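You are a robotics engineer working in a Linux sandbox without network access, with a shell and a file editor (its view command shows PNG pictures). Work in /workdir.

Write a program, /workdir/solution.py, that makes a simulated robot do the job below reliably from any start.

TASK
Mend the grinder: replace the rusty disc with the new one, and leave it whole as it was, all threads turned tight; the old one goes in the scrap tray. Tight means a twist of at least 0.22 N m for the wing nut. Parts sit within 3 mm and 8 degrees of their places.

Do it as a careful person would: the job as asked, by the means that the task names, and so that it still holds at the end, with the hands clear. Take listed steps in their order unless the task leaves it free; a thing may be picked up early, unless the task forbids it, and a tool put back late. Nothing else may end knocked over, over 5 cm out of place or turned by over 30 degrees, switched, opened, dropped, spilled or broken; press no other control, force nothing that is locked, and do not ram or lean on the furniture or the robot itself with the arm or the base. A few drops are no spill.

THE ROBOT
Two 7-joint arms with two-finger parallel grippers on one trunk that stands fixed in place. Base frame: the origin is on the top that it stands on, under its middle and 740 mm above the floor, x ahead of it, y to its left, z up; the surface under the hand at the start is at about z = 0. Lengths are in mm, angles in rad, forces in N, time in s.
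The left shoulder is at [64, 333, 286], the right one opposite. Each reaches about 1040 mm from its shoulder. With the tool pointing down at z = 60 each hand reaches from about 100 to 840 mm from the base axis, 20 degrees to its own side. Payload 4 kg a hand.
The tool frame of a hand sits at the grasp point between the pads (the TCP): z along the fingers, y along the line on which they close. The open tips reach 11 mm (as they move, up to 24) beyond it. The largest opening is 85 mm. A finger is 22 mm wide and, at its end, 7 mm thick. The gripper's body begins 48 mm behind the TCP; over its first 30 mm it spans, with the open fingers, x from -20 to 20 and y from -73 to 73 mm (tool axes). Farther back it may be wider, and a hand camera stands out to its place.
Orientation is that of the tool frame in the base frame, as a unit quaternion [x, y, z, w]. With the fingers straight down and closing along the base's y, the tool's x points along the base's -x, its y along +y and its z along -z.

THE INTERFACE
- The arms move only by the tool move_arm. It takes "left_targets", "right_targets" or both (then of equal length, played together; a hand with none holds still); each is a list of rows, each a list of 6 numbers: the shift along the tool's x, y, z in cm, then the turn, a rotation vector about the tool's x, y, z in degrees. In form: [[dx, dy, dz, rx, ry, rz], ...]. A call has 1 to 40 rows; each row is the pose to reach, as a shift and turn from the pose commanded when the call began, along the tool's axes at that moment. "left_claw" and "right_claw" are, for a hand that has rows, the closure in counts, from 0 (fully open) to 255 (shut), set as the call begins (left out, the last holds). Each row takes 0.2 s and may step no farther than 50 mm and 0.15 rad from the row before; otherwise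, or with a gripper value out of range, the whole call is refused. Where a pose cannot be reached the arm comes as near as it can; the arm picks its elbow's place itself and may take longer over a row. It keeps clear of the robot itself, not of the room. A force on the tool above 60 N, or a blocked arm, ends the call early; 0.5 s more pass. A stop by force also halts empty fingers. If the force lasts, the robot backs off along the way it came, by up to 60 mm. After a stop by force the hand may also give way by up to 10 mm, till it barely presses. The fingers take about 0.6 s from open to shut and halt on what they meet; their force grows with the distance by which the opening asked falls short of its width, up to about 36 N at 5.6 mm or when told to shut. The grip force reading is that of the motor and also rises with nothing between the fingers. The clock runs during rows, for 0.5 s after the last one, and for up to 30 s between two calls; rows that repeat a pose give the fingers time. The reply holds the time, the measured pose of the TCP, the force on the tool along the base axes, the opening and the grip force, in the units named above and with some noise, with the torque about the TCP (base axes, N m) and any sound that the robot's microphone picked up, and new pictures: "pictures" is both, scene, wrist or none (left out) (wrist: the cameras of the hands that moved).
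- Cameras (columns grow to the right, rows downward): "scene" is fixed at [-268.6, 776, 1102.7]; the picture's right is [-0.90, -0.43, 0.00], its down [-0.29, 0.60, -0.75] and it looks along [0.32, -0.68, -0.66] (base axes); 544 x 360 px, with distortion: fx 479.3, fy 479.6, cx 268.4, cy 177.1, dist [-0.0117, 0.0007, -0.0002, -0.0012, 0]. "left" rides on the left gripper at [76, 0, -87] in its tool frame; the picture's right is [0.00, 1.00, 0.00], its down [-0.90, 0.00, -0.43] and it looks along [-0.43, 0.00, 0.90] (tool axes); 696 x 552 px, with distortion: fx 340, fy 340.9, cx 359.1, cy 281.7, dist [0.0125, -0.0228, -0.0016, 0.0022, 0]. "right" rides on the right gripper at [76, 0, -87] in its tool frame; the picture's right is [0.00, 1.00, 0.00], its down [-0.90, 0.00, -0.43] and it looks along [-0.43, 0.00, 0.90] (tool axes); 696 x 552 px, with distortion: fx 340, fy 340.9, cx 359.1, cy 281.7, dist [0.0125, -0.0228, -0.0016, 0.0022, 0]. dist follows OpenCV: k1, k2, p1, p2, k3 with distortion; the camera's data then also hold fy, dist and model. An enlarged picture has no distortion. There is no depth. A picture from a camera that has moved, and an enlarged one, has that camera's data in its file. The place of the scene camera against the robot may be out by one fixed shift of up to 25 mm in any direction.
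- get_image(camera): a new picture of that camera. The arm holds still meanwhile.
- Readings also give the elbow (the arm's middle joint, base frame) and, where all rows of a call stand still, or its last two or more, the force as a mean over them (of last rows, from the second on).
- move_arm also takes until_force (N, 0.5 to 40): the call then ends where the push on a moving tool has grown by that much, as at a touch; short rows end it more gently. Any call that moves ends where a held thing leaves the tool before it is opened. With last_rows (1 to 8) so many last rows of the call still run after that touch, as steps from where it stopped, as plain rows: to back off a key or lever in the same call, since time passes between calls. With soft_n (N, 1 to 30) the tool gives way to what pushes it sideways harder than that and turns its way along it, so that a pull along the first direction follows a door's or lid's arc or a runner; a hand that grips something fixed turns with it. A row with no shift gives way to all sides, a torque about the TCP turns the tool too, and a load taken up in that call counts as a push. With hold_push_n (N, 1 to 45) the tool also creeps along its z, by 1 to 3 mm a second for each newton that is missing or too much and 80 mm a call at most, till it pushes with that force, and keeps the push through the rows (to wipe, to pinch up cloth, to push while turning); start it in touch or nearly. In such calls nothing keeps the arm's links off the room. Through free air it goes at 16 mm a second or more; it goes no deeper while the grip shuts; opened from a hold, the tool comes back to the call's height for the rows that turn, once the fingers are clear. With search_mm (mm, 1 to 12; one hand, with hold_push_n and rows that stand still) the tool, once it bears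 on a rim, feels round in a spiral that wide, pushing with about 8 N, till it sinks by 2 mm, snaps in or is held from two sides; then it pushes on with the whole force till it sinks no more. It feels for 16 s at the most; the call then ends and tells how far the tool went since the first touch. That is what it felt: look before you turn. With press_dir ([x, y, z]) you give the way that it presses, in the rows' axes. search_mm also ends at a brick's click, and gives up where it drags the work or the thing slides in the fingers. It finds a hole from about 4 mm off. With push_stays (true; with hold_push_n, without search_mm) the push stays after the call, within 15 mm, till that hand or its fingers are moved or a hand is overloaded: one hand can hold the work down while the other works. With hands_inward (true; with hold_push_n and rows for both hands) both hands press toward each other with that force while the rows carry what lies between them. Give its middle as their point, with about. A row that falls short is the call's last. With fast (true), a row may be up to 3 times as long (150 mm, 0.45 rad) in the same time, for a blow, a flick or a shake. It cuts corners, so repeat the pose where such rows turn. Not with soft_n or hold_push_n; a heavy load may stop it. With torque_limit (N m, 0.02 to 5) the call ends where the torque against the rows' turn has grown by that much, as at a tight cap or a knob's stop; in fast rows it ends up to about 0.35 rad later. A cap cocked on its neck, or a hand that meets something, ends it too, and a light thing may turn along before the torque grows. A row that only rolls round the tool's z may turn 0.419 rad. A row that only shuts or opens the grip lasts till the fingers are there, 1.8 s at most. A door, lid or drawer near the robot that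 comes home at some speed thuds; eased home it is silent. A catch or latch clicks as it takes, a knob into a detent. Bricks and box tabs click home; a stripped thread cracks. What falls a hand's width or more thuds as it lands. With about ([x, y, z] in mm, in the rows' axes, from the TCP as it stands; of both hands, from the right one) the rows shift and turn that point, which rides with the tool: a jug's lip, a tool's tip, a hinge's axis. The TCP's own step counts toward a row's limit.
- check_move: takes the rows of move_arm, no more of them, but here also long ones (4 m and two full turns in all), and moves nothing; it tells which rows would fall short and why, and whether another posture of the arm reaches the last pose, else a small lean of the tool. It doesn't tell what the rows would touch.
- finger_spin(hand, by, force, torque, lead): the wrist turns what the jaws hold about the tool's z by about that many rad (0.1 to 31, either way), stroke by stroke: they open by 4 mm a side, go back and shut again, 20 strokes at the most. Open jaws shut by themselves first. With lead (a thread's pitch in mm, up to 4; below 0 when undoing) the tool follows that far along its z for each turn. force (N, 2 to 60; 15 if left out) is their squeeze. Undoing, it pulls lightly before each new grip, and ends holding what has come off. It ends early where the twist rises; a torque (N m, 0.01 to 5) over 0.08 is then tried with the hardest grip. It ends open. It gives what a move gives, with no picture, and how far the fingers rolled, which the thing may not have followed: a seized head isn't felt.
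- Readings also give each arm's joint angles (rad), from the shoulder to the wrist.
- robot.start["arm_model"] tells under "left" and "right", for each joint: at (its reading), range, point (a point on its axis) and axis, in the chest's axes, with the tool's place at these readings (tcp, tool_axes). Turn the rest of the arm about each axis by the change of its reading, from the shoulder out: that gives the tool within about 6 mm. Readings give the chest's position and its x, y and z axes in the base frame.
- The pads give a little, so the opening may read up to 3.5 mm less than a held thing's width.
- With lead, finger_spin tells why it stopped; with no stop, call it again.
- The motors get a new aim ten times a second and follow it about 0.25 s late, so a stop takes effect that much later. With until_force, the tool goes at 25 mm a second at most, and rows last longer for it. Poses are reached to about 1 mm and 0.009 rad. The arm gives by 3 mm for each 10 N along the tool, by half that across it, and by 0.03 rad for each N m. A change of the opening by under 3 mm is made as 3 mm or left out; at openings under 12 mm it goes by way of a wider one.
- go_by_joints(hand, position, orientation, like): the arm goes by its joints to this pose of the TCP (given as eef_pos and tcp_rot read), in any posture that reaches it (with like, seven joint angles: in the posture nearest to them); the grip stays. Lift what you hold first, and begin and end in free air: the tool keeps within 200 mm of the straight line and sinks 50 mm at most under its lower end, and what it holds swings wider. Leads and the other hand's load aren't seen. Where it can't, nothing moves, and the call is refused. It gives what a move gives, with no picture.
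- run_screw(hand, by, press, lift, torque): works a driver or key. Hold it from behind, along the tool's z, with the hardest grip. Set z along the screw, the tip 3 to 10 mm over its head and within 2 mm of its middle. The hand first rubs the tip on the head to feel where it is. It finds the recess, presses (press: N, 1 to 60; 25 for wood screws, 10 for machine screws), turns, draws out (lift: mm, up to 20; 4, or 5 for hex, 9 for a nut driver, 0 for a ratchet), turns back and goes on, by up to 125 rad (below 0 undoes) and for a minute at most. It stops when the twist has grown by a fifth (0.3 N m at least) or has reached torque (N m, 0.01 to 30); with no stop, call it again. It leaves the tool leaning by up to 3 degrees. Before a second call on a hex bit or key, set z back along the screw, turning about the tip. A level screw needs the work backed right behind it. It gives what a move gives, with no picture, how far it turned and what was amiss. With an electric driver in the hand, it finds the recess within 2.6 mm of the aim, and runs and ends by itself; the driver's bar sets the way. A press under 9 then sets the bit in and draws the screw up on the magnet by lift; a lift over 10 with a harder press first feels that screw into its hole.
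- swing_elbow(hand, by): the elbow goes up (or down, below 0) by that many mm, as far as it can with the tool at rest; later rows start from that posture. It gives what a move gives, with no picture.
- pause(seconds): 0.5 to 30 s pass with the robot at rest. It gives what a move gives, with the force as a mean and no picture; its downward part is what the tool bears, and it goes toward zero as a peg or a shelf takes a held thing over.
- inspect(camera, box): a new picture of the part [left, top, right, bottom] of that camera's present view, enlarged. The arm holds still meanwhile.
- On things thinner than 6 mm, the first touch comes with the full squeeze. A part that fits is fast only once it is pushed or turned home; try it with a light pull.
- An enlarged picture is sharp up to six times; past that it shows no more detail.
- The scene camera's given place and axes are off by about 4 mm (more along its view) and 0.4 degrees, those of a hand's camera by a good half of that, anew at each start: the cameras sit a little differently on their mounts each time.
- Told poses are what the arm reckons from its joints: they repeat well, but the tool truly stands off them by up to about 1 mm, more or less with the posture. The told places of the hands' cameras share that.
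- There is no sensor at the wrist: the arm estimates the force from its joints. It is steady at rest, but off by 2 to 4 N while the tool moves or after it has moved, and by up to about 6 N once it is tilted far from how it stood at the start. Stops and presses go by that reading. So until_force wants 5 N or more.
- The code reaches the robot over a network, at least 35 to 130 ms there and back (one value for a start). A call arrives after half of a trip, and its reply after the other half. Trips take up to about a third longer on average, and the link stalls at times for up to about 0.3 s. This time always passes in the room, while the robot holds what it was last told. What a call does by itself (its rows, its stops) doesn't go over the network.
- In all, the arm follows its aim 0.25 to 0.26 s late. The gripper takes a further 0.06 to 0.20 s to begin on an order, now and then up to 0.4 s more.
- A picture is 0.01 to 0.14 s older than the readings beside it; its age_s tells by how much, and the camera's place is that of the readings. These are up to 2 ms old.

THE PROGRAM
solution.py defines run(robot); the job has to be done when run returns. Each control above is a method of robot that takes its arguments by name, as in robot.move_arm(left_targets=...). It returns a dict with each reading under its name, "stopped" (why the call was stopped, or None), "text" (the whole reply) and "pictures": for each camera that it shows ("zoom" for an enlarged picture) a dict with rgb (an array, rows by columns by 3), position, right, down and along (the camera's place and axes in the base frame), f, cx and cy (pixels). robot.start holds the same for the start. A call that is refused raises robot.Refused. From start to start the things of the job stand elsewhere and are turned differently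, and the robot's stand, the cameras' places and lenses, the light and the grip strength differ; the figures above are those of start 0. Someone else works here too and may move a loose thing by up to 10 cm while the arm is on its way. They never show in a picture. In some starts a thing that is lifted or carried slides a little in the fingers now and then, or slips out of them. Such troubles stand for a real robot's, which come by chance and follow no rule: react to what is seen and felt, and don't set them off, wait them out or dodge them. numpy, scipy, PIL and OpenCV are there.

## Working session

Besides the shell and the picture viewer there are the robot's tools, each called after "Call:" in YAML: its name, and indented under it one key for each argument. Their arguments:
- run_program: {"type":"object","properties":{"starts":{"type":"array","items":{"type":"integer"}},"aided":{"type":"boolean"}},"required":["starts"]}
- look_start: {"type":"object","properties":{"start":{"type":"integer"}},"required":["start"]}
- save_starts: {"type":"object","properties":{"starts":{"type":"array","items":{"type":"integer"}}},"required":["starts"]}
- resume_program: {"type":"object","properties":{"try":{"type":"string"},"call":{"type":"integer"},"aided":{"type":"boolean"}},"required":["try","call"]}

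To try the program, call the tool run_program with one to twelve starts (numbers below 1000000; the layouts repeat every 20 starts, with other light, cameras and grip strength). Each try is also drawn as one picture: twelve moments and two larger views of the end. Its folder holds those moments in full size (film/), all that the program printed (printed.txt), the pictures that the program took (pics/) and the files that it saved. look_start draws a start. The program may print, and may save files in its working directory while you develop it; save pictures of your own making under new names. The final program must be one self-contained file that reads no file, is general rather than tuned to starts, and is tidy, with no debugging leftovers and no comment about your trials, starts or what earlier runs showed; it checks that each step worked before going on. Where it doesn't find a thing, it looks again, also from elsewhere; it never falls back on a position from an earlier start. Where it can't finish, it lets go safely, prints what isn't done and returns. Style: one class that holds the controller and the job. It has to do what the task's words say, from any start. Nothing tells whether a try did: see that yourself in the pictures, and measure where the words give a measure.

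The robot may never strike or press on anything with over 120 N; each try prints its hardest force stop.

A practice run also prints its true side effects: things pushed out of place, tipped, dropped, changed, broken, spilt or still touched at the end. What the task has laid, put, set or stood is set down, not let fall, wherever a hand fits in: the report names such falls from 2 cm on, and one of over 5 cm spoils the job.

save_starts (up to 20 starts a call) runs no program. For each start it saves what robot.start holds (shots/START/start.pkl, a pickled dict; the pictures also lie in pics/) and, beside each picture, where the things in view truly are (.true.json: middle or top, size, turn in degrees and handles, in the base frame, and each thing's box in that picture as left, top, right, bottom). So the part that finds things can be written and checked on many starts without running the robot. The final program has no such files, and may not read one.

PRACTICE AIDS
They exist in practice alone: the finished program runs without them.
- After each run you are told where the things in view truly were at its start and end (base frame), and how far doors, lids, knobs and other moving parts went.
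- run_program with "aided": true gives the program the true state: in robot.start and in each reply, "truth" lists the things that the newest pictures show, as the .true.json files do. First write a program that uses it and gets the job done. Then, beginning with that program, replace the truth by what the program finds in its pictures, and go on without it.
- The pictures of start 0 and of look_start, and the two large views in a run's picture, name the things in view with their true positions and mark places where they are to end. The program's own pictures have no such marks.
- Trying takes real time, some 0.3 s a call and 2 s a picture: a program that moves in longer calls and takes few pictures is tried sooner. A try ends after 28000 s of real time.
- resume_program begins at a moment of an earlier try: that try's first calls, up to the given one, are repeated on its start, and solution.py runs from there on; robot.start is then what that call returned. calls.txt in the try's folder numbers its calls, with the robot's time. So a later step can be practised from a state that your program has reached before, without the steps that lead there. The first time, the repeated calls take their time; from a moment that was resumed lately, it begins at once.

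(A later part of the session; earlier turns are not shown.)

Call:
run_program:
  starts: [20,22,24,25,26,27,29,31,32,34,36,38]
  aided: true

```text
start 20: the program ran to its end; ended at 537 s after 322 calls; force stops 0; side effects: none; picture: runs/012_start20/film.png
truly, at the start (base frame, mm): new disc middle [250.0, 1.0, 14.0], turned 76.0 degrees; pressure bridge middle [276.0, -290.0, 153.0], turned 135.0 degrees; wing nut middle [327.0, -341.0, 152.0], turned 135.0 degrees; wing nut middle [225.0, -239.0, 152.0], turned 135.0 degrees; rusty disc middle [276.0, -290.0, 114.0], turned 135.0 degrees; scrap tray top [470.0, -458.0, 4.0], turned 121.0 degrees; scrap tray middle [470.0, -458.0, 20.0], turned 121.0 degrees
truly, at the end (base frame, mm): new disc middle [275.0, -290.0, 114.0], turned 44.0 degrees; pressure bridge middle [276.0, -291.0, 153.0], turned 135.0 degrees; wing nut middle [501.0, -240.0, 11.0], turned -131.0 degrees; wing nut middle [70.0, -65.0, 7.0], turned -147.0 degrees; rusty disc middle [469.0, -457.0, 18.0], turned 133.0 degrees; scrap tray top [470.0, -458.0, 4.0], turned 121.0 degrees; scrubbing brush middle [243.0, -752.0, 42.0], turned 141.0 degrees
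the first wing nut slipped out of the fingers
something is in the way of the bridge
neither hand reaches the first wing nut
neither hand reaches the first wing nut
Not done: turn the first wing nut tight; turn the second wing nut tight.
t 536.5 calls 322 real 616

start 22: the program ran to its end; ended at 859 s after 426 calls; force stops 0; side effects: none; picture: runs/012_start22/film.png
truly, at the start (base frame, mm): new disc middle [307.0, -292.0, 14.0], turned 21.0 degrees; pressure bridge middle [219.0, -64.0, 153.0], turned -45.0 degrees; wing nut middle [168.0, -13.0, 152.0], turned -45.0 degrees; wing nut middle [270.0, -115.0, 152.0], turned -45.0 degrees; rusty disc middle [219.0, -64.0, 114.0], turned -45.0 degrees; scrap tray top [97.0, 132.0, 4.0], turned -33.0 degrees; leaflet middle [611.0, -164.0, 133.0], turned -64.0 degrees
truly, at the end (base frame, mm): new disc middle [219.0, -64.0, 114.0], turned 45.0 degrees; pressure bridge middle [218.0, -64.0, 153.0], turned -45.0 degrees; wing nut middle [168.0, -13.0, 152.0], turned 73.0 degrees; wing nut middle [270.0, -115.0, 152.0], turned 97.0 degrees; rusty disc middle [98.0, 131.0, 18.0], turned -33.0 degrees; scrap tray top [97.0, 132.0, 4.0], turned -33.0 degrees; scrubbing brush middle [252.0, 398.0, 42.0], turned -39.0 degrees; leaflet middle [611.0, -164.0, 133.0], turned -64.0 degrees; scrap tray middle [97.0, 132.0, 20.0], turned -33.0 degrees
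the new disc is not where it was
The grinder is mended.
t 858.9 calls 426 real 948

start 24: the program ran to its end; ended at 848 s after 430 calls; force stops 0; side effects: none; picture: runs/012_start24/film.png
truly, at the start (base frame, mm): new disc middle [334.0, -234.0, 14.0], turned -76.0 degrees; pressure bridge middle [290.0, -64.0, 153.0], turned -45.0 degrees; wing nut middle [239.0, -13.0, 152.0], turned -45.0 degrees; wing nut middle [341.0, -115.0, 152.0], turned -45.0 degrees; rusty disc middle [290.0, -64.0, 114.0], turned -45.0 degrees; scrap tray top [143.0, 133.0, 4.0], turned -33.0 degrees; scrap tray middle [143.0, 133.0, 20.0], turned -33.0 degrees; scrubbing brush middle [323.0, 398.0, 42.0], turned -39.0 degrees
truly, at the end (base frame, mm): new disc middle [290.0, -64.0, 114.0], turned -45.0 degrees; pressure bridge middle [289.0, -64.0, 153.0], turned -45.0 degrees; wing nut middle [239.0, -13.0, 152.0], turned 115.0 degrees; wing nut middle [341.0, -115.0, 152.0], turned 77.0 degrees; rusty disc middle [143.0, 133.0, 18.0], turned -11.0 degrees; scrap tray top [143.0, 133.0, 4.0], turned -33.0 degrees; scrubbing brush middle [323.0, 398.0, 42.0], turned -39.0 degrees; scrap tray middle [143.0, 133.0, 20.0], turned -33.0 degrees
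The grinder is mended.
t 848.3 calls 430 real 900

start 25: the program ran to its end; ended at 909 s after 476 calls; force stops 0; side effects: none; picture: runs/012_start25/film.png
truly, at the start (base frame, mm): new disc middle [351.0, -439.0, 14.0], turned -156.0 degrees; pressure bridge middle [360.0, -250.0, 153.0], turned -90.0 degrees; wing nut middle [360.0, -178.0, 152.0], turned -90.0 degrees; wing nut middle [360.0, -322.0, 152.0], turned -90.0 degrees; rusty disc middle [360.0, -250.0, 114.0], turned -90.0 degrees; scrap tray top [218.0, -100.0, 4.0], turned -117.0 degrees; leaflet middle [637.0, -580.0, 133.0], turned -95.0 degrees
truly, at the end (base frame, mm): new disc middle [360.0, -250.0, 114.0], turned -90.0 degrees; pressure bridge middle [359.0, -249.0, 153.0], turned -90.0 degrees; wing nut middle [360.0, -178.0, 152.0], turned 72.0 degrees; wing nut middle [360.0, -322.0, 152.0], turned 45.0 degrees; rusty disc middle [212.0, -109.0, 18.0], turned -63.0 degrees; scrap tray top [218.0, -100.0, 4.0], turned -117.0 degrees; scrap tray middle [218.0, -100.0, 20.0], turned -117.0 degrees; leaflet middle [637.0, -580.0, 133.0], turned -95.0 degrees
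the second wing nut is stuck before its seat
the second wing nut is stuck before its seat
the second wing nut is stuck before its seat
the second wing nut is stuck before its seat
the second wing nut is stuck before its seat
Not done: turn the second wing nut tight.
t 909.2 calls 476 real 1020

start 26: the program ran to its end; ended at 821 s after 414 calls; force stops 0; side effects: none; picture: runs/012_start26/film.png
truly, at the start (base frame, mm): new disc middle [442.0, -208.0, 14.0], turned 7.0 degrees; pressure bridge middle [290.0, -64.0, 153.0], turned -45.0 degrees; wing nut middle [239.0, -13.0, 152.0], turned -45.0 degrees; wing nut middle [341.0, -115.0, 152.0], turned -45.0 degrees; rusty disc middle [290.0, -64.0, 114.0], turned -45.0 degrees; scrap tray top [102.0, 104.0, 4.0], turned -47.0 degrees; leaflet middle [661.0, -106.0, 133.0], turned -33.0 degrees
truly, at the end (base frame, mm): new disc middle [290.0, -64.0, 114.0], turned 45.0 degrees; pressure bridge middle [290.0, -64.0, 153.0], turned -45.0 degrees; wing nut middle [239.0, -13.0, 152.0], turned 117.0 degrees; wing nut middle [341.0, -115.0, 152.0], turned 73.0 degrees; rusty disc middle [101.0, 103.0, 18.0], turned -35.0 degrees; scrap tray top [102.0, 104.0, 4.0], turned -47.0 degrees; scrubbing brush middle [323.0, 398.0, 42.0], turned -39.0 degrees; leaflet middle [661.0, -106.0, 133.0], turned -33.0 degrees; scrap tray middle [102.0, 104.0, 20.0], turned -47.0 degrees
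The grinder is mended.
t 820.6 calls 414 real 893

start 27: the program ran to its end; ended at 194 s after 90 calls; force stops 0; side effects: none; picture: runs/012_start27/film.png
truly, at the start (base frame, mm): new disc middle [260.0, -316.0, 14.0], turned 72.0 degrees; pressure bridge middle [219.0, -64.0, 153.0], turned -45.0 degrees; wing nut middle [168.0, -13.0, 152.0], turned -45.0 degrees; wing nut middle [270.0, -115.0, 152.0], turned -45.0 degrees; rusty disc middle [219.0, -64.0, 114.0], turned -45.0 degrees; scrap tray top [93.0, 125.0, 4.0], turned -42.0 degrees; leaflet middle [592.0, -97.0, 133.0], turned -33.0 degrees
truly, at the end (base frame, mm): new disc middle [260.0, -316.0, 14.0], turned 72.0 degrees; pressure bridge middle [219.0, -64.0, 153.0], turned -45.0 degrees; wing nut middle [381.0, 180.0, 11.0], turned 74.0 degrees; wing nut middle [270.0, -115.0, 152.0], turned -45.0 degrees; rusty disc middle [219.0, -64.0, 114.0], turned -45.0 degrees; scrap tray top [93.0, 125.0, 4.0], turned -42.0 degrees; scrubbing brush middle [252.0, 398.0, 42.0], turned -39.0 degrees; scrap tray middle [93.0, 125.0, 20.0], turned -42.0 degrees; leaflet middle [592.0, -97.0, 133.0], turned -33.0 degrees
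the arm did not get through (out of reach)
Not done: take off the second wing nut; take off the bridge; put the rusty disc in the tray; put the new disc on the shaft; put the bridge back; turn the first wing nut tight; turn the second wing nut tight.
t 194.1 calls 90 real 203

start 29: the program ran to its end; ended at 382 s after 171 calls; force stops 0; side effects: mill bridge is still touched; picture: runs/012_start29/film.png
truly, at the start (base frame, mm): new disc middle [249.0, -244.0, 14.0], turned -38.0 degrees; pressure bridge middle [260.0, -50.0, 153.0], turned -90.0 degrees; wing nut middle [260.0, 22.0, 152.0], turned -90.0 degrees; wing nut middle [260.0, -122.0, 152.0], turned -90.0 degrees; rusty disc middle [260.0, -50.0, 114.0], turned -90.0 degrees; scrap tray top [240.0, 183.0, 4.0], turned -124.0 degrees; scrubbing brush middle [610.0, 253.0, 42.0], turned -84.0 degrees; scrap tray middle [240.0, 183.0, 20.0], turned -124.0 degrees
truly, at the end (base frame, mm): new disc middle [249.0, -244.0, 14.0], turned -38.0 degrees; pressure bridge middle [260.0, -50.0, 194.0], turned -90.0 degrees; wing nut middle [460.0, 40.0, 11.0], turned -123.0 degrees; wing nut middle [480.0, -80.0, 11.0], turned -130.0 degrees; rusty disc middle [260.0, -50.0, 114.0], turned -90.0 degrees; scrap tray top [240.0, 183.0, 4.0], turned -124.0 degrees; scrap tray middle [240.0, 183.0, 20.0], turned -124.0 degrees; noodle bowl middle [570.0, 520.0, 43.0], turned -90.0 degrees; leaflet middle [448.0, -429.0, 133.0], turned -87.0 degrees
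there is no free spot for the bridge
Not done: take off the bridge; put the rusty disc in the tray; put the new disc on the shaft; put the bridge back; turn the first wing nut tight; turn the second wing nut tight.
t 381.8 calls 171 real 395

start 31: the program ran to its end; ended at 854 s after 436 calls; force stops 0; side effects: none; picture: runs/012_start31/film.png
truly, at the start (base frame, mm): new disc middle [529.0, -207.0, 14.0], turned 141.0 degrees; pressure bridge middle [361.0, -134.0, 153.0], turned -45.0 degrees; wing nut middle [310.0, -83.0, 152.0], turned -45.0 degrees; wing nut middle [412.0, -185.0, 152.0], turned -45.0 degrees; rusty disc middle [361.0, -134.0, 114.0], turned -45.0 degrees
truly, at the end (base frame, mm): new disc middle [360.0, -134.0, 114.0], turned -134.0 degrees; pressure bridge middle [360.0, -135.0, 153.0], turned -45.0 degrees; wing nut middle [310.0, -83.0, 152.0], turned 109.0 degrees; wing nut middle [412.0, -185.0, 152.0], turned 71.0 degrees; rusty disc middle [126.0, -123.0, 18.0], turned -82.0 degrees; scrap tray top [127.0, -123.0, 4.0], turned -26.0 degrees; scrubbing brush middle [393.0, 327.0, 42.0], turned -39.0 degrees; scrap tray middle [127.0, -123.0, 20.0], turned -26.0 degrees; leaflet middle [774.0, -158.0, 133.0], turned -36.0 degrees
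The grinder is mended.
t 854.1 calls 436 real 941

start 32: the program ran to its end; ended at 813 s after 425 calls; force stops 0; side effects: none; picture: runs/012_start32/film.png
truly, at the start (base frame, mm): new disc middle [458.0, -331.0, 14.0], turned -43.0 degrees; pressure bridge middle [361.0, -134.0, 153.0], turned -45.0 degrees; wing nut middle [310.0, -83.0, 152.0], turned -45.0 degrees; wing nut middle [412.0, -185.0, 152.0], turned -45.0 degrees; rusty disc middle [361.0, -134.0, 114.0], turned -45.0 degrees; scrap tray top [264.0, 89.0, 4.0], turned -55.0 degrees; scrap tray middle [264.0, 89.0, 20.0], turned -55.0 degrees
truly, at the end (base frame, mm): new disc middle [361.0, -135.0, 114.0], turned -45.0 degrees; pressure bridge middle [360.0, -135.0, 153.0], turned -45.0 degrees; wing nut middle [310.0, -83.0, 152.0], turned 114.0 degrees; wing nut middle [412.0, -185.0, 152.0], turned 76.0 degrees; rusty disc middle [262.0, 87.0, 18.0], turned 4.0 degrees; scrap tray top [264.0, 89.0, 4.0], turned -55.0 degrees; scrubbing brush middle [393.0, 327.0, 42.0], turned -39.0 degrees; noodle bowl middle [177.0, 488.0, 43.0], turned -45.0 degrees; scrap tray middle [264.0, 89.0, 20.0], turned -55.0 degrees
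the first wing nut is not where it was
The grinder is mended.
t 813.4 calls 425 real 863

start 34: the program ran to its end; ended at 434 s after 239 calls; force stops 0; side effects: none; picture: runs/012_start34/film.png
truly, at the start (base frame, mm): new disc middle [241.0, 119.0, 14.0], turned -53.0 degrees; pressure bridge middle [310.0, 300.0, 153.0], turned -90.0 degrees; wing nut middle [310.0, 372.0, 152.0], turned -90.0 degrees; wing nut middle [310.0, 228.0, 152.0], turned -90.0 degrees; rusty disc middle [310.0, 300.0, 114.0], turned -90.0 degrees; scrap tray top [266.0, 528.0, 4.0], turned -89.0 degrees; leaflet middle [547.0, -92.0, 133.0], turned -76.0 degrees
truly, at the end (base frame, mm): new disc middle [241.0, 119.0, 14.0], turned -53.0 degrees; pressure bridge middle [310.0, 300.0, 153.0], turned -90.0 degrees; wing nut middle [301.0, -20.0, 11.0], turned -36.0 degrees; rusty disc middle [310.0, 300.0, 114.0], turned -90.0 degrees; scrap tray top [266.0, 528.0, 4.0], turned -89.0 degrees; scrap tray middle [266.0, 528.0, 20.0], turned -89.0 degrees; leaflet middle [547.0, -92.0, 133.0], turned -76.0 degrees
the bridge slipped out of the fingers
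the fingers met something over the rusty disc
the fingers met something over the rusty disc
the fingers met something over the rusty disc
the fingers met something over the rusty disc
the fingers met something over the rusty disc
Not done: put the rusty disc in the tray; put the new disc on the shaft; put the bridge back; turn the first wing nut tight; turn the second wing nut tight.
t 433.9 calls 239 real 437

start 36: the program ran to its end; ended at 714 s after 438 calls; force stops 2, the hardest at 72 N; side effects: none; picture: runs/012_start36/film.png
truly, at the start (base frame, mm): new disc middle [106.0, -157.0, 14.0], turned -12.0 degrees; pressure bridge middle [260.0, -50.0, 153.0], turned -90.0 degrees; wing nut middle [260.0, 22.0, 152.0], turned -90.0 degrees; wing nut middle [260.0, -122.0, 152.0], turned -90.0 degrees; rusty disc middle [260.0, -50.0, 114.0], turned -90.0 degrees; scrap tray top [129.0, 164.0, 4.0], turned -75.0 degrees; leaflet middle [475.0, -442.0, 133.0], turned -99.0 degrees
truly, at the end (base frame, mm): new disc middle [260.0, -50.0, 114.0], turned 1.0 degrees; pressure bridge middle [260.0, -49.0, 153.0], turned -90.0 degrees; wing nut middle [260.0, 22.0, 152.0], turned -110.0 degrees; wing nut middle [350.0, -104.0, 11.0], turned -151.0 degrees; rusty disc middle [127.0, 163.0, 18.0], turned -99.0 degrees; scrap tray top [129.0, 164.0, 4.0], turned -75.0 degrees; leaflet middle [475.0, -442.0, 133.0], turned -99.0 degrees; scrap tray middle [129.0, 164.0, 20.0], turned -75.0 degrees
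the first wing nut is not where it was
the second wing nut slipped out of the fingers
the arm did not get through (stopped in row 3 (left hand): the force on the tool passed its limit at 72 N (the readings are from after the stop); the commanded pose is now the measured one)
the fingers met something over the second wing nut
the fingers met something over the second wing nut
the arm did not get through (stopped in row 3 (left hand): the force on the tool passed its limit at 60 N (the readings are from after the stop); the commanded pose is now the measured one)
Not done: turn the second wing nut tight.
t 714.4 calls 438 real 753

start 38: the program ran to its end; ended at 848 s after 423 calls; force stops 0; side effects: none; picture: runs/012_start38/film.png
truly, at the start (base frame, mm): new disc middle [195.0, 101.0, 14.0], turned 117.0 degrees; pressure bridge middle [360.0, 250.0, 153.0], turned -90.0 degrees; wing nut middle [360.0, 322.0, 152.0], turned -90.0 degrees; wing nut middle [360.0, 178.0, 152.0], turned -90.0 degrees; rusty disc middle [360.0, 250.0, 114.0], turned -90.0 degrees; scrap tray top [298.0, 466.0, 4.0], turned -53.0 degrees; scrap tray middle [298.0, 466.0, 20.0], turned -53.0 degrees; leaflet middle [617.0, -51.0, 133.0], turned -84.0 degrees
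truly, at the end (base frame, mm): new disc middle [360.0, 250.0, 114.0], turned 180.0 degrees; pressure bridge middle [360.0, 251.0, 153.0], turned -90.0 degrees; wing nut middle [360.0, 322.0, 152.0], turned 53.0 degrees; wing nut middle [360.0, 178.0, 152.0], turned 18.0 degrees; rusty disc middle [297.0, 464.0, 18.0], turned -60.0 degrees; scrap tray top [298.0, 466.0, 4.0], turned -53.0 degrees; leaflet middle [617.0, -51.0, 133.0], turned -84.0 degrees; scrap tray middle [298.0, 466.0, 20.0], turned -53.0 degrees
The grinder is mended.
t 848.5 calls 423 real 903
```

```bash
cd /workdir; for s in 20 34 36; do echo "=== $s"; grep -n -B12 -A6 "slipped" runs/012_start$s/log.txt | cut -c1-330 | head -34; done
```

```text
=== 20
81-   #59 t151.2 r 2  (224.7 -239.2 172.7 | r0.4 p-0.2 y-61.6) F[7.8, 0.7, -8.4] Tz0.07 o15.7 j7 1.58 el[28, -347, 705] 
82-   #60 t152.0 r 1  (224.7 -239.2 172.7 | r0.4 p-0.2 y-61.6) F[5.7, -0.5, 0.5] Tz0.07 o15.7 j7 1.58 el[29, -347, 705] 
83-   #61 t158.0 r 23 {'right_claw': 90} (223.2 -239.2 172.7 | r-0.2 p0.1 y118.7) F[2.7, -1.1, 0.7] Tz0.16 o54.7 j7 -1.51 el[23, -339, 705] 
84-   #62 t159.4 r 1 {'right_claw': 255} (223.9 -238.1 172.8 | r-0.4 p0.0 y118.7) F[4.0, 0.4, 1.4] Tz0.14 o15.7 j7 -1.51 el[24, -339, 705] 
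85-   #63 t163.6 r 18  (225.1 -239.4 173.4 | r0.2 p-0.1 y-61.1) F[5.5, -3.0, 2.6] Tz0.04 o15.7 j7 1.60 el[29, -347, 705] 
86-   #64 t164.7 r 2  (225.1 -239.4 173.5 | r0.1 p-0.1 y-61.0) F[7.8, -1.8, -9.7] Tz0.03 o15.7 j7 1.60 el[29, -347, 705] 
87-   #65 t165.5 r 1  (225.1 -239.4 173.4 | r0.1 p-0.1 y-61.0) F[5.9, -2.9, 0.4] Tz0.04 o15.7 j7 1.60 el[29, -347, 705] 
88-   #66 t171.5 r 23 {'right_claw': 90} (223.1 -238.8 173.2 | r-0.2 p0.1 y118.6) F[1.3, -0.1, 1.8] Tz0.19 o54.7 j7 -1.51 el[24, -339, 705] 
89-   #67 t172.9 r 1 {'right_claw': 255} (224.1 -238.4 173.4 | r-0.3 p0.1 y118.7) F[2.9, 0.4, 1.0] Tz0.11 o15.7 j7 -1.51 el[24, -339, 705] 
90-   #68 t177.1 r 18  (224.4 -239.2 173.9 | r-0.0 p-0.2 y-61.1) F[4.5, -2.2, 0.2] Tz0.12 o15.7 j7 1.59 el[29, -347, 705] 
91-   #69 t178.1 r 2  (223.1 -239.0 176.8 | r-0.2 p-0.1 y-61.3) F[0.2, 0.1, 0.1] Tz0.08 o15.7 j7 1.59 el[27, -348, 705] 
92-   #70 t179.9 r 5  (222.9 -238.7 202.2 | r-0.1 p-0.1 y-61.5) F[1.3, -1.3, -0.8] Tz0.06 o0.0 j7 1.60 el[3, -357, 702] stopped in row 5 (right hand): the held thing left the tool; the commanded pose is now the measured one
93:!! unscrew: the first wing nut slipped out of the fingers
94:!! remove_nut: the first wing nut slipped out of the fingers
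95-let_go t179.9 #70
96-   #71 t181.3 r 1 {'right_claw': 90} (222.8 -238.7 202.0 | r-0.2 p-0.1 y-61.5) F[1.1, -1.2, -1.0] Tz0.06 o55.7 j7 1.60 el[3, -357, 702] 
97-   #72 t182.5 r 3  (221.9 -238.8 263.0 | r-0.1 p-0.1 y-61.5) F[1.2, -0.8, 0.5] Tz-0.03 o55.7 j7 1.61 el[-35, -372, 694] 
98-remove_nut t182.5 #72 first wing nut
99-remove_nut t182.5 #72 second wing nut
100-unscrew t182.5 #72 second wing nut
=== 34
213-   #164 t372.9 l 12 {'until_force': 10} (309.4 299.5 183.9 | r0.2 p0.3 y-89.6) F[-0.1, 0.4, 0.0] Tz0.13 o54.8 j7 -1.70 el[80, 331, 706] 
214-   #165 t373.6 l 1  (308.0 299.2 185.1 | r0.2 p0.3 y-89.6) F[0.0, 0.8, 0.0] Tz-0.1 o55.2 j7 -1.70 el[77, 332, 706] 
215-   #166 t374.4 l 1  (308.6 300.0 184.0 | r0.2 p0.3 y-89.5) F[-0.1, 0.9, 0.0] Tz-0.05 o54.8 j7 -1.70 el[79, 331, 706] 
216-   #167 t375.2 l 1  (310.2 300.3 184.0 | r0.2 p0.3 y-89.6) F[0.6, 1.1, 0.5] Tz-0.1 o55.2 j7 -1.70 el[80, 331, 706] 
217-   #168 t376.5 l 1 {'left_claw': 255} (310.1 300.3 183.9 | r0.3 p0.3 y-89.6) F[0.1, 0.9, 0.5] Tz-0.12 o7.6 j7 -1.70 el[80, 331, 706] 
218-sight_in_hand t376.5 #168  
219-      #169 support 0.90 at (1.0 -0.2 -54.5 | r0.4 p0.2 y179.6)
220-      truth new disc [241.0, 119.0, 14.0] y-53.0 t0 [0.0, 28.0]; pressure bridge [310.0, 300.0, 153.0] y-90.0 t0 [130.0, 176.0]; wing nut [301.0, -20.0, 11.0] y-36.0 t0 [0.0, 22.0]; rusty disc [310.0, 300.0, 114.0] y-90.0 t0 [100.0, 128.0]; scrap tray [266.0, 528.0, 20.0] y-89.0 t0 [0.0, 40.0]; leaflet [547.0, -92.0, 133.0] 
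221-      held at (310.2 299.7 129.4 | r0.1 p-0.1 y90.0)
222-   #170 t378.2 l 5  (310.3 299.9 214.3 | r0.2 p0.3 y-89.6) F[0.4, 0.4, -3.6] Tz-0.11 o7.6 j7 -1.71 el[56, 336, 707] 
223-lay_aside t378.2 #170
224-   #172 t379.6 l 19  (313.9 327.0 292.6 | r0.3 p-0.2 y-90.6) F[-0.1, 0.0, -0.2] Tz-0.2 o0.0 j7 -1.59 el[15, 344, 704] stopped in row 4 (left hand): the held thing left the tool; the commanded pose is now the measured one
225:!! lay_aside: the bridge slipped out of the fingers
226:!! remove_bridge: the bridge slipped out of the fingers
227-let_go t379.6 #172
228-   #173 t380.8 l 1 {'left_claw': 90} (313.9 327.1 292.8 | r0.3 p0.0 y-90.6) F[-0.2, -0.2, -0.1] Tz-0.2 o54.8 j7 -1.59 el[15, 344, 704] 
229-   #174 t381.9 l 3  (313.2 327.0 353.7 | r0.3 p0.0 y-90.6) F[1.9, 0.2, 0.0] Tz-0.17 o54.8 j7 -1.60 el[0, 346, 702] 
230-remove_bridge t381.9 #174 bridge
231-scrap t381.9 #174 rusty disc
232-take t381.9 #174 rusty disc (264.5 530.2 0.5 | r-0.0 p-0.1 y91.1)
=== 36
517-   #373 t669.4 l 1 {'left_claw': 255} (500.0 -38.6 25.9 | r0.0 p0.1 y-128.3) F[0.2, 0.4, -0.1] Tz-0.02 o16.8 j7 -1.56 el[314, 111, 540] 
518-sight_in_hand t669.4 #373  
519-      #374 support 0.96 at (0.2 0.1 -26.3 | r-0.2 p-0.1 y-0.4)
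520-      truth new disc [260.0, -50.0, 114.0] y1.0 t0 [100.0, 128.0]; pressure bridge [260.0, -49.0, 153.0] y-90.0 t0 [130.0, 176.0]; wing nut [260.0, 22.0, 152.0] y-110.0 t0 [141.0, 163.0]; wing nut [500.0, -39.0, 11.0] y-129.0 t0 [0.0, 22.0]; rusty disc [127.0, 163.0, 18.0] y-99.0 t0 [4.0, 32.0]; scrubbing brush [610.0, 254.0
521-      held at (500.0 -38.8 -0.4 | r-0.1 p0.0 y-128.7)
522-   #375 t671.2 l 6  (500.0 -38.0 56.6 | r0.0 p0.1 y-128.3) F[-1.0, -2.3, -0.4] Tz-0.19 o16.8 j7 -1.56 el[304, 119, 556] 
523-bring_over_seat t671.2 #375  
524-   #376 check left_targets 33 left hand would fall short: row 29, 30, 31, 32, 33 (row 29: the arm would meet the robot's body; short by 0.0 mm and 1.257 rad; another posture of the arm reaches the last pose)
525-   #377 check left_targets 34 left hand would fall short: row 27, 28, 29, 30, 31, 32, 33, 34 (row 27: the arm would meet the robot's body; short by 0.0 mm and 1.326 rad; another posture of the arm reaches the last pose)
526-   #378 check left_targets 33 left hand would fall short: row 31, 32, 33 (row 31: the arm would meet the robot's body; short by 0.0 mm and 1.344 rad; another posture of the arm reaches the last pose)
527-   #379 check left_targets 34 left hand would fall short: row 25, 26, 27, 28, 29, 30, 31, 32 (row 25: the arm would meet the robot's body; short by 0.0 mm and 1.239 rad; another posture of the arm reaches the last pose)
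528-   #381 t673.6 l 11  (316.8 -114.6 230.7 | r0.1 p-0.2 y-111.3) F[1.1, -0.4, -0.7] Tz-0.06 o0.0 j7 -2.17 el[155, 135, 646] heard: thud / stopped in row 8 (left hand): the held thing left the tool; the commanded pose is now the measured one
529:!! bring_over_seat: the second wing nut slipped out of the fingers
530:!! start_nut: the second wing nut slipped out of the fingers
531:!! fasten: the second wing nut slipped out of the fingers
532-let_go t673.6 #381
533-   #382 t674.8 l 1 {'left_claw': 90} (316.6 -114.5 230.8 | r-0.0 p-0.3 y-111.3) F[0.3, 0.2, 0.1] Tz-0.08 o54.7 j7 -2.17 el[156, 135, 646] 
534-   #383 t675.9 l 3  (316.5 -114.5 290.8 | r0.1 p-0.3 y-111.3) F[-0.2, -1.1, -1.4] Tz-0.11 o54.7 j7 -2.18 el[150, 148, 654] 
535-fasten t675.9 #383 second wing nut
536-start_nut t675.9 #383 second wing nut
537-take t675.9 #383 second wing nut (260.1 -121.4 141.0 | r0.0 p0.0 y90.2)
```

```bash
cd /workdir && echo == 27; tail -22 runs/012_start27/log.txt | cut -c1-420; echo == 25; grep -n -B16 -A3 "stuck" runs/012_start25/log.txt | cut -c1-250 | head -40
```

```text
== 27
set_down t184.7 #80 (380.0 180.0 0.0 | r0.0 p0.0 y-105.7)
sight_in_hand t184.7 #80  
      #81 support 0.97 at (-0.1 0.1 -26.2 | r-0.1 p-0.2 y-3.5)
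      truth new disc [260.0, -316.0, 14.0] y72.0 t0 [0.0, 28.0]; pressure bridge [219.0, -64.0, 153.0] y-45.0 t0 [130.0, 176.0]; wing nut [381.0, 181.0, 96.0] y74.0 t0 [85.0, 107.0]; wing nut [270.0, -115.0, 152.0] y-45.0 t0 [141.0, 163.0]; rusty disc [219.0, -64.0, 114.0] y-45.0 t0 [100.0, 128.0]; scrubbing brush [252.0, 398.0, 42.0] y-39.0 t0 [0.0, 84.0]; scrap tray [93.0, 125.0, 20.0] y-42.0 t0 [0.0, 40.0]; leafle
      held at (380.0 180.8 85.0 | r-0.0 p-0.0 y-105.9)
   #82 t186.0 r 2  (379.9 180.4 39.2 | r0.2 p0.3 y-102.3) F[-0.2, -2.5, -1.4] Tz0.1 o16.8 j7 0.63 el[184, -1, 518] 
   #83 t188.4 r 10 {'until_force': 6} (380.0 179.7 26.0 | r0.1 p0.2 y-102.3) F[0.1, -1.7, 2.0] Tz0.05 o16.8 j7 0.64 el[187, 2, 511] stopped in row 9 (right hand): the force on the tool changed by as much as was asked; the commanded pose now lies on the row's line, as far along as the tool got
release t188.4 #83
   #84 t189.6 r 1 {'right_claw': 90} (380.0 179.7 25.9 | r0.1 p0.2 y-102.3) F[0.1, -1.9, 1.7] Tz0.05 o54.8 j7 0.64 el[187, 2, 511] 
   #85 t191.1 r 5  (379.8 179.8 110.9 | r0.1 p0.2 y-102.3) F[1.1, -0.7, -1.8] Tz-0.07 o54.8 j7 0.59 el[177, -24, 550] 
remove_nut t191.1 #85 second wing nut
unscrew t191.1 #85 second wing nut
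come_to_nut t191.1 #85 second wing nut
   #86 check right_targets 24 right hand would fall short: row 1, 2, 3, 4, 5 (row 1: the arm would meet the other arm; short by 56.0 mm and 0.0 rad; another posture of the arm reaches the last pose)
   #88 t192.6 r 15 {'right_claw': 0} (380.4 180.0 124.3 | r0.1 p0.2 y-102.3) F[0.9, -0.5, -0.4] Tz-0.04 o84.8 j7 0.58 el[176, -28, 555] right hand out of reach, approached as far as the arm can: row 1 (row 1: the arm would meet the other arm; short by 11.0 mm and 0.0 rad)
!! come_to_nut: the arm did not get through (out of reach)
!! unscrew: the arm did not get through (out of reach)
!! remove_nut: the arm did not get through (out of reach)
let_go t192.6 #88
   #89 t193.3 r 1 {'right_claw': 0} (380.4 180.0 124.2 | r0.1 p0.2 y-102.3) F[0.8, -0.5, -0.5] Tz-0.04 o84.8 j7 0.58 el[176, -28, 555] 
   #90 t194.1 r 4  (380.4 180.0 124.3 | r0.1 p0.2 y-102.3) F[0.9, -0.4, -0.5] Tz-0.05 o84.8 j7 0.58 el[176, -28, 555] right hand out of reach, approached as far as the arm can: row 1 (row 1: the arm would meet the other arm; short by 15.0 mm and 0.0 rad)
!! let_go: the arm did not get through (out of reach)
== 25
549-   #401 t816.2 r 1 {'right_claw': 255} (359.8 -321.5 167.2 | r0.1 p-0.2 y-89.1) F[4.5, -0.2, -2.8] Tz0.05 o15.6 j7 1.47 el[139, -353, 699] 
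550-   #402 t820.7 r 18 {'torque_limit': 0.5} (359.7 -321.3 166.5 | r-0.1 p0.2 y91.0) F[4.0, 1.5, -1.3] Tz0.32 o15.6 j7 -1.52 el[138, -319, 699] 
551-   #403 t826.3 r 23 {'right_claw': 90} (357.7 -322.1 167.0 | r-0.3 p0.0 y-89.2) F[2.2, 0.2, -1.8] Tz0.17 o55.3 j7 1.48 el[139, -353, 699] 
552-   #404 t827.6 r 1 {'right_claw': 255} (359.7 -321.9 167.4 | r0.0 p0.0 y-89.2) F[4.3, 1.0, -2.5] Tz0.3 o15.6 j7 1.48 el[139, -353, 698] 
553-   #405 t829.5 r 18 {'torque_limit': 0.5} (359.3 -321.9 167.3 | r0.1 p-0.0 y-143.2) F[-0.4, -1.1, -0.3] Tz0.23 o16.0 j7 0.58 el[138, -342, 699] stopped in row 7 (right hand): the torque grew by the amount asked; the commanded pose is now the meas
554-tighten t829.5 #405 
555-   #406 t830.5 r 2  (359.7 -321.7 167.2 | r0.1 p-0.1 y-148.9) F[1.6, -1.8, -3.8] Tz0.8 o17.2 j7 0.48 el[139, -341, 699] 
556-   #407 t831.4 r 2  (359.8 -321.6 167.2 | r0.1 p-0.1 y-155.4) F[-0.2, -0.2, -2.5] Tz0.85 o18.0 j7 0.37 el[139, -339, 699] 
557-   #408 t832.6 r 1 {'right_claw': 90} (359.8 -321.6 167.1 | r0.1 p-0.1 y-157.0) F[1.7, -1.2, -2.4] Tz0.18 o54.7 j7 0.35 el[139, -339, 699] 
558-   #409 t833.7 r 3  (359.6 -321.3 217.8 | r0.2 p-0.0 y-157.0) F[1.0, 0.6, -4.6] Tz0.1 o54.7 j7 0.36 el[100, -338, 705] 
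559-sight_nut t833.7 #409 second wing nut
560-sight_grinder t833.7 #409 (358.8 -321.6 141.0 | r0.0 p0.0 y89.8) 
561-      #410 support 0.71 at (359.2 -248.9 -0.4 | r-0.0 p0.0 y89.6)
562-      truth new disc [360.0, -250.0, 114.0] y-90.0 t0 [100.0, 128.0]; pressure bridge [359.0, -249.0, 153.0] y-90.0 t0 [130.0, 176.0]; wing nut [360.0, -178.0, 152.0] y72.0 t0 [141.0, 163.0]; wing nut [360.0, -322.0, 152.0] y57.0 t0 [141.0, 163.0
563-      #410 support 0.94 at (358.8 -321.3 138.7 | r0.1 p0.1 y-122.6)
564-      truth new disc [360.0, -250.0, 114.0] y-90.0 t0 [100.0, 128.0]; pressure bridge [359.0, -249.0, 153.0] y-90.0 t0 [130.0, 176.0]; wing nut [360.0, -178.0, 152.0] y72.0 t0 [141.0, 163.0]; wing nut [360.0, -322.0, 152.0] y57.0 t0 [141.0, 163.0
565:!! fasten: the second wing nut is stuck before its seat
566-let_go t833.7 #410
567-   #411 t834.8 r 1 {'right_claw': 90} (359.7 -321.6 217.2 | r0.1 p-0.1 y-157.0) F[1.0, 0.6, -4.7] Tz0.1 o54.7 j7 0.36 el[101, -338, 705] 
568-   #412 t836.0 r 3  (359.7 -321.4 277.7 | r0.1 p-0.0 y-157.0) F[0.3, 1.8, -0.8] Tz0.05 o54.7 j7 0.37 el[69, -336, 706] 
--
584-      truth new disc [360.0, -250.0, 114.0] y-90.0 t0 [100.0, 128.0]; pressure bridge [359.0, -249.0, 153.0] y-90.0 t0 [130.0, 176.0]; wing nut [360.0, -178.0, 152.0] y72.0 t0 [141.0, 163.0]; wing nut [360.0, -322.0, 152.0] y57.0 t0 [141.0, 163.0
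585-   #418 t841.4 r 5  (359.4 -320.1 200.8 | r0.0 p0.0 y-122.8) F[2.0, -0.6, -2.7] Tz0.37 o55.3 j7 0.95 el[112, -338, 703] 
586-   #419 t844.4 r 12 {'until_force': 10} (359.2 -321.1 166.0 | r0.2 p0.0 y-122.8) F[1.5, -0.3, -2.1] Tz0.28 o55.3 j7 0.94 el[138, -340, 699] 
587-   #420 t846.1 r 6 {'right_claw': 90} (359.2 -321.1 166.3 | r0.2 p0.0 y-122.8) F[1.5, -0.3, -2.1] Tz0.28 o55.3 j7 0.94 el[138, -340, 699] 
588-   #421 t847.3 r 1 {'right_claw': 255} (359.8 -321.3 166.4 | r0.2 p0.1 y-122.8) F[3.2, -0.9, -2.3] Tz0.08 o16.8 j7 0.94 el[138, -340, 699] 
589-   #422 t848.8 r 15 {'torque_limit': 0.5} (359.0 -321.7 166.2 | r0.1 p0.1 y-154.5) F[1.3, -1.4, -2.9] Tz0.18 o16.0 j7 0.42 el[138, -334, 699] stopped in row 5 (right hand): the torque grew by the amount asked; the commanded pose is now the measur
590-tighten t848.8 #422 
591-   #423 t849.7 r 2  (359.5 -321.5 166.2 | r0.2 p0.2 y-160.0) F[2.6, -0.7, -0.7] Tz1.07 o17.7 j7 0.33 el[138, -333, 699] 
592-   #424 t850.9 r 1 {'right_claw': 90} (359.5 -321.3 166.1 | r0.1 p0.1 y-161.8) F[1.6, -1.1, -2.7] Tz0.09 o55.6 j7 0.29 el[138, -333, 699] 
593-   #425 t852.0 r 3  (360.5 -322.1 216.8 | r0.1 p0.2 y-161.8) F[1.2, 0.0, -2.5] Tz-0.03 o55.6 j7 0.29 el[100, -334, 705] 
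594-sight_nut t852.0 #425 second wing nut
595-sight_grinder t852.0 #425 (358.7 -321.1 141.0 | r0.0 p0.0 y89.7) 
596-      #426 support 0.72 at (359.4 -248.8 -0.6 | r0.0 p0.0 y89.4)
597-      truth new disc [360.0, -250.0, 114.0] y-90.0 t0 [100.0, 128.0]; pressure bridge [359.0, -249.0, 153.0] y-90.0 t0 [130.0, 176.0]; wing nut [360.0, -178.0, 152.0] y72.0 t0 [141.0, 163.0]; wing nut [360.0, -322.0, 152.0] y52.0 t0 [141.0, 163.0
598-      #426 support 0.94 at (358.9 -321.2 138.5 | r0.0 p0.1 y-127.7)
599-      truth new disc [360.0, -250.0, 114.0] y-90.0 t0 [100.0, 128.0]; pressure bridge [359.0, -249.0, 153.0] y-90.0 t0 [130.0, 176.0]; wing nut [360.0, -178.0, 152.0] y72.0 t0 [141.0, 163.0]; wing nut [360.0, -322.0, 152.0] y52.0 t0 [141.0, 163.0
600:!! fasten: the second wing nut is stuck before its seat
601-let_go t852.0 #426
602-   #427 t853.1 r 1 {'right_claw': 90} (360.3 -322.0 216.3 | r0.1 p0.1 y-161.8) F[1.1, 0.0, -2.3] Tz-0.03 o55.6 j7 0.29 el[101, -334, 705] 
```

View /workdir/runs/012_start20/film.png

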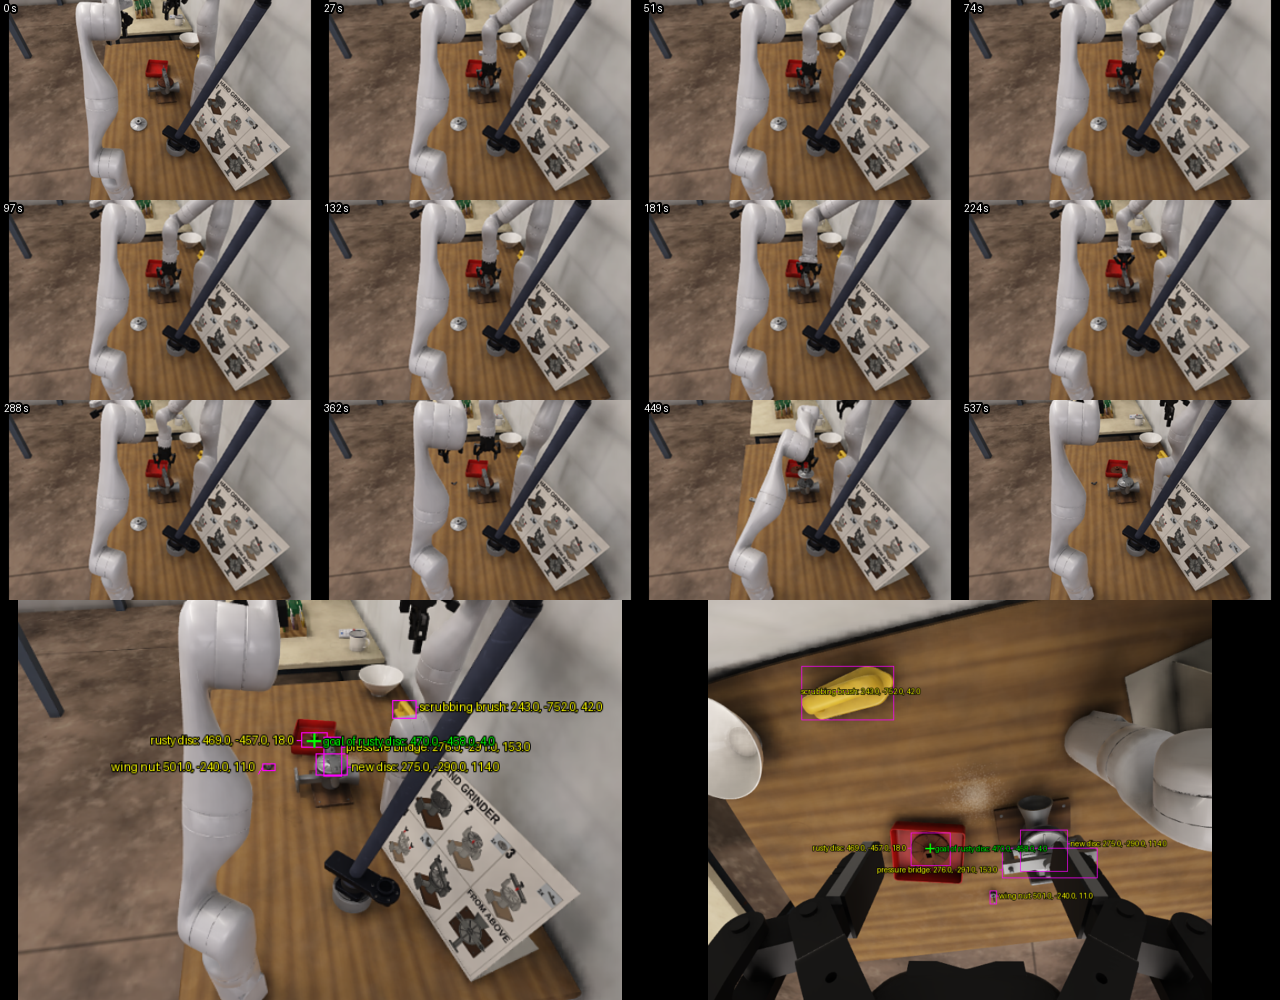

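```bash
cd /workdir && grep -o "wing nut \[[^;]*;" runs/012_start20/log.txt | uniq | sort | uniq -c | sort -rn | head -8; echo; grep -o "wing nut \[[^;]*;" runs/012_start36/log.txt | tail -3; sed -n 537,580p runs/012_start36/log.txt | grep -v truth | cut -c1-240; grep -n -B8 "in the way of the bridge" runs/012_start20/log.txt | grep -v truth | cut -c1-260 | head -14
```

```text
     31 wing nut [70.0, -65.0, 7.0] y-147.0 t120 [-6.0, 20.0];
     25 wing nut [501.0, -240.0, 11.0] y-131.0 t0 [0.0, 22.0];
      9 wing nut [327.0, -341.0, 152.0] y135.0 t0 [141.0, 163.0];
      5 wing nut [225.0, -239.0, 152.0] y135.0 t0 [141.0, 163.0];
      1 wing nut [500.0, -240.0, 97.0] y-131.0 t0 [86.0, 108.0];
      1 wing nut [325.0, -340.0, 188.0] y-75.0 t1 [177.0, 199.0];

wing nut [350.0, -104.0, 11.0] y-151.0 t0 [0.0, 22.0];
wing nut [260.0, 22.0, 152.0] y-110.0 t0 [141.0, 163.0];
wing nut [350.0, -104.0, 11.0] y-151.0 t0 [0.0, 22.0];
take t675.9 #383 second wing nut (260.1 -121.4 141.0 | r0.0 p0.0 y90.2)
approach t675.9 #383 second wing nut (260.1 -121.4 141.0 | r0.0 p0.0 y90.2)
   #386 t678.5 l 9 {'left_claw': 0} (500.2 -38.6 110.6 | r0.0 p-0.3 y-128.0) F[-0.7, 0.1, -0.7] Tz-0.06 o85.3 j7 -1.54 el[286, 129, 578] 
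sight t678.5 #386 second wing nut
      #387 spot second wing nut 0.88 (349.7 -104.3 0.0 | r-0.0 p0.0 y29.7)
      #388 support 0.93 at (349.8 -104.6 0.1 | r0.1 p-0.0 y29.7)
approach t678.5 #388 second wing nut (260.1 -121.4 141.0 | r0.0 p0.0 y90.2)
   #391 t681.1 l 8 {'left_claw': 0} (349.4 -105.0 111.4 | r-0.2 p0.1 y-150.3) F[-1.8, -0.4, 0.3] Tz-0.1 o85.3 j7 -1.49 el[214, 107, 608] 
sight t681.1 #391 second wing nut
      #392 spot second wing nut 0.88 (349.8 -103.4 0.0 | r0.0 p-0.0 y29.6)
      #393 support 0.93 at (349.6 -103.8 -0.1 | r0.0 p-0.0 y29.4)
   #394 t682.8 l 3 {'left_claw': 90} (344.4 -95.4 97.4 | r-4.3 p0.9 y-149.5) F[-0.8, -1.2, -0.6] Tz-0.11 o58.8 j7 -1.52 el[216, 92, 596] stops so far: 1, the hardest at 72 N / stopped in row 3 (left hand): the force on the tool passed its l
!! take: the arm did not get through (stopped in row 3 (left hand): the force on the tool passed its limit at 72 N (the readings are from after the stop); the commanded pose is now the measured one)
!! start_nut: the arm did not get through (stopped in row 3 (left hand): the force on the tool passed its limit at 72 N (the readings are from after the stop); the commanded pose is now the measured one)
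!! fasten: the arm did not get through (stopped in row 3 (left hand): the force on the tool passed its limit at 72 N (the readings are from after the stop); the commanded pose is now the measured one)
let_go t682.8 #394
   #395 t683.8 l 1 {'left_claw': 90} (344.5 -95.4 97.8 | r-3.7 p0.5 y-149.5) F[-2.4, -0.7, 2.8] Tz-0.1 o55.6 j7 -1.51 el[216, 95, 598] stops so far: 1, the hardest at 72 N
   #396 t685.1 l 3  (344.2 -94.5 157.4 | r-3.6 p0.5 y-149.6) F[-1.2, -0.2, -0.9] Tz-0.08 o55.2 j7 -1.51 el[202, 118, 620] stops so far: 1, the hardest at 72 N
fasten t685.1 #396 second wing nut
start_nut t685.1 #396 second wing nut
take t685.1 #396 second wing nut (260.1 -121.4 141.0 | r0.0 p0.0 y90.2)
approach t685.1 #396 second wing nut (260.1 -121.4 141.0 | r0.0 p0.0 y90.2)
   #399 t686.6 l 4 {'left_claw': 0} (349.2 -103.7 111.0 | r0.5 p-0.4 y-150.7) F[-0.2, 0.3, 0.7] Tz-0.08 o85.3 j7 -1.47 el[212, 110, 610] stops so far: 1, the hardest at 72 N
sight t686.6 #399 second wing nut
      #400 spot second wing nut 0.88 (349.9 -103.7 0.1 | r0.0 p-0.0 y29.6)
      #401 support 0.93 at (349.7 -104.2 -0.2 | r0.0 p-0.0 y29.5)
   #402 t688.1 l 3 {'left_claw': 90} (348.6 -112.2 62.4 | r0.5 p-0.8 y-150.7) F[-2.6, -9.7, 9.0] Tz0.2 o56.8 j7 -1.47 el[227, 86, 586] stops so far: 1, the hardest at 72 N
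   #403 t688.9 l 1  (348.6 -112.0 62.6 | r0.8 p-0.7 y-150.8) F[-3.1, -17.2, 14.2] Tz0.26 o56.0 j7 -1.47 el[226, 87, 587] stops so far: 1, the hardest at 72 N
   #404 t689.7 l 1  (348.5 -111.9 62.5 | r0.7 p-0.8 y-150.7) F[-4.8, -23.3, 20.2] Tz0.46 o55.6 j7 -1.47 el[226, 87, 586] stops so far: 1, the hardest at 72 N
   #405 t690.5 l 1  (348.5 -111.5 62.3 | r0.6 p-0.9 y-150.6) F[-5.9, -31.2, 26.0] Tz0.65 o55.2 j7 -1.47 el[227, 87, 586] stops so far: 1, the hardest at 72 N
      #406 support 0.95 at (349.8 -104.0 -0.2 | r0.0 p0.0 y-150.2)
   #407 t691.3 l 1  (349.0 -111.6 61.5 | r0.2 p-0.4 y-150.2) F[-3.0, -9.9, 9.5] Tz0.14 o56.8 j7 -1.48 el[225, 84, 585] stops so far: 1, the hardest at 72 N
   #408 t692.1 l 1  (349.0 -111.7 62.1 | r0.9 p-0.3 y-150.3) F[-2.2, -16.5, 13.2] Tz0.28 o56.0 j7 -1.48 el[224, 86, 587] stops so far: 1, the hardest at 72 N
   #409 t692.9 l 1  (348.8 -111.4 62.2 | r0.8 p-0.5 y-150.2) F[-3.5, -24.0, 18.7] Tz0.38 o55.6 j7 -1.48 el[224, 86, 587] stops so far: 1, the hardest at 72 N
   #410 t693.6 l 1  (348.9 -111.0 61.9 | r0.7 p-0.5 y-150.2) F[-4.7, -30.5, 24.6] Tz0.52 o55.2 j7 -1.48 el[225, 86, 586] stops so far: 1, the hardest at 72 N
   #411 t694.9 l 12 {'until_force': 10} (348.8 -112.5 62.2 | r0.0 p-0.7 y-150.0) F[-1.3, -2.9, 2.5] Tz-0.07 o56.8 j7 -1.48 el[226, 83, 584] stops so far: 1, the hardest at 72 N / stopped in row 4 (left hand): the force on the tool changed b
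!! take: the fingers met something over the second wing nut
!! start_nut: the fingers met something over the second wing nut
!! fasten: the fingers met something over the second wing nut
let_go t694.9 #411
   #412 t695.7 l 1 {'left_claw': 90} (348.8 -113.4 62.5 | r0.5 p-0.7 y-150.2) F[-1.5, -3.0, 3.6] Tz-0.05 o56.4 j7 -1.48 el[225, 85, 585] stops so far: 1, the hardest at 72 N
208-set_down t376.0 #158 (440.0 -60.0 0.0 | r0.0 p0.0 y-164.6)
209-sight_in_hand t376.0 #158  
210-      #159 support 0.90 at (-0.5 -0.5 -56.2 | r-1.0 p-1.1 y0.0)
212-      held at (439.0 -59.0 83.8 | r-0.7 p-0.8 y-164.4)
213-   #160 t377.4 r 2  (438.4 -59.6 68.1 | r0.9 p0.9 y-164.4) F[0.7, 0.3, -1.8] Tz0.13 o6.1 j7 -0.43 el[277, -188, 617] 
214-   #161 t379.4 r 9 {'until_force': 6} (438.1 -60.1 60.0 | r1.2 p0.6 y-164.4) F[3.0, -0.5, -1.3] Tz0.09 o6.1 j7 -0.43 el[281, -184, 613] stopped in row 7 (right hand): the force on the tool changed by as much as was asked; the commanded pose now lies on the
215-   #162 t380.7 r 5 {'until_force': 9} (437.7 -60.6 59.9 | r1.0 p0.9 y-164.4) F[1.8, -0.5, -0.8] Tz0.0 o6.1 j7 -0.43 el[281, -185, 613] stopped in row 4 (right hand): the force on the tool changed by as much as was asked; the commanded pose now lies on the 
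216:!! set_down: something is in the way of the bridge
217:!! lay_aside: something is in the way of the bridge
218:!! remove_bridge: something is in the way of the bridge
```

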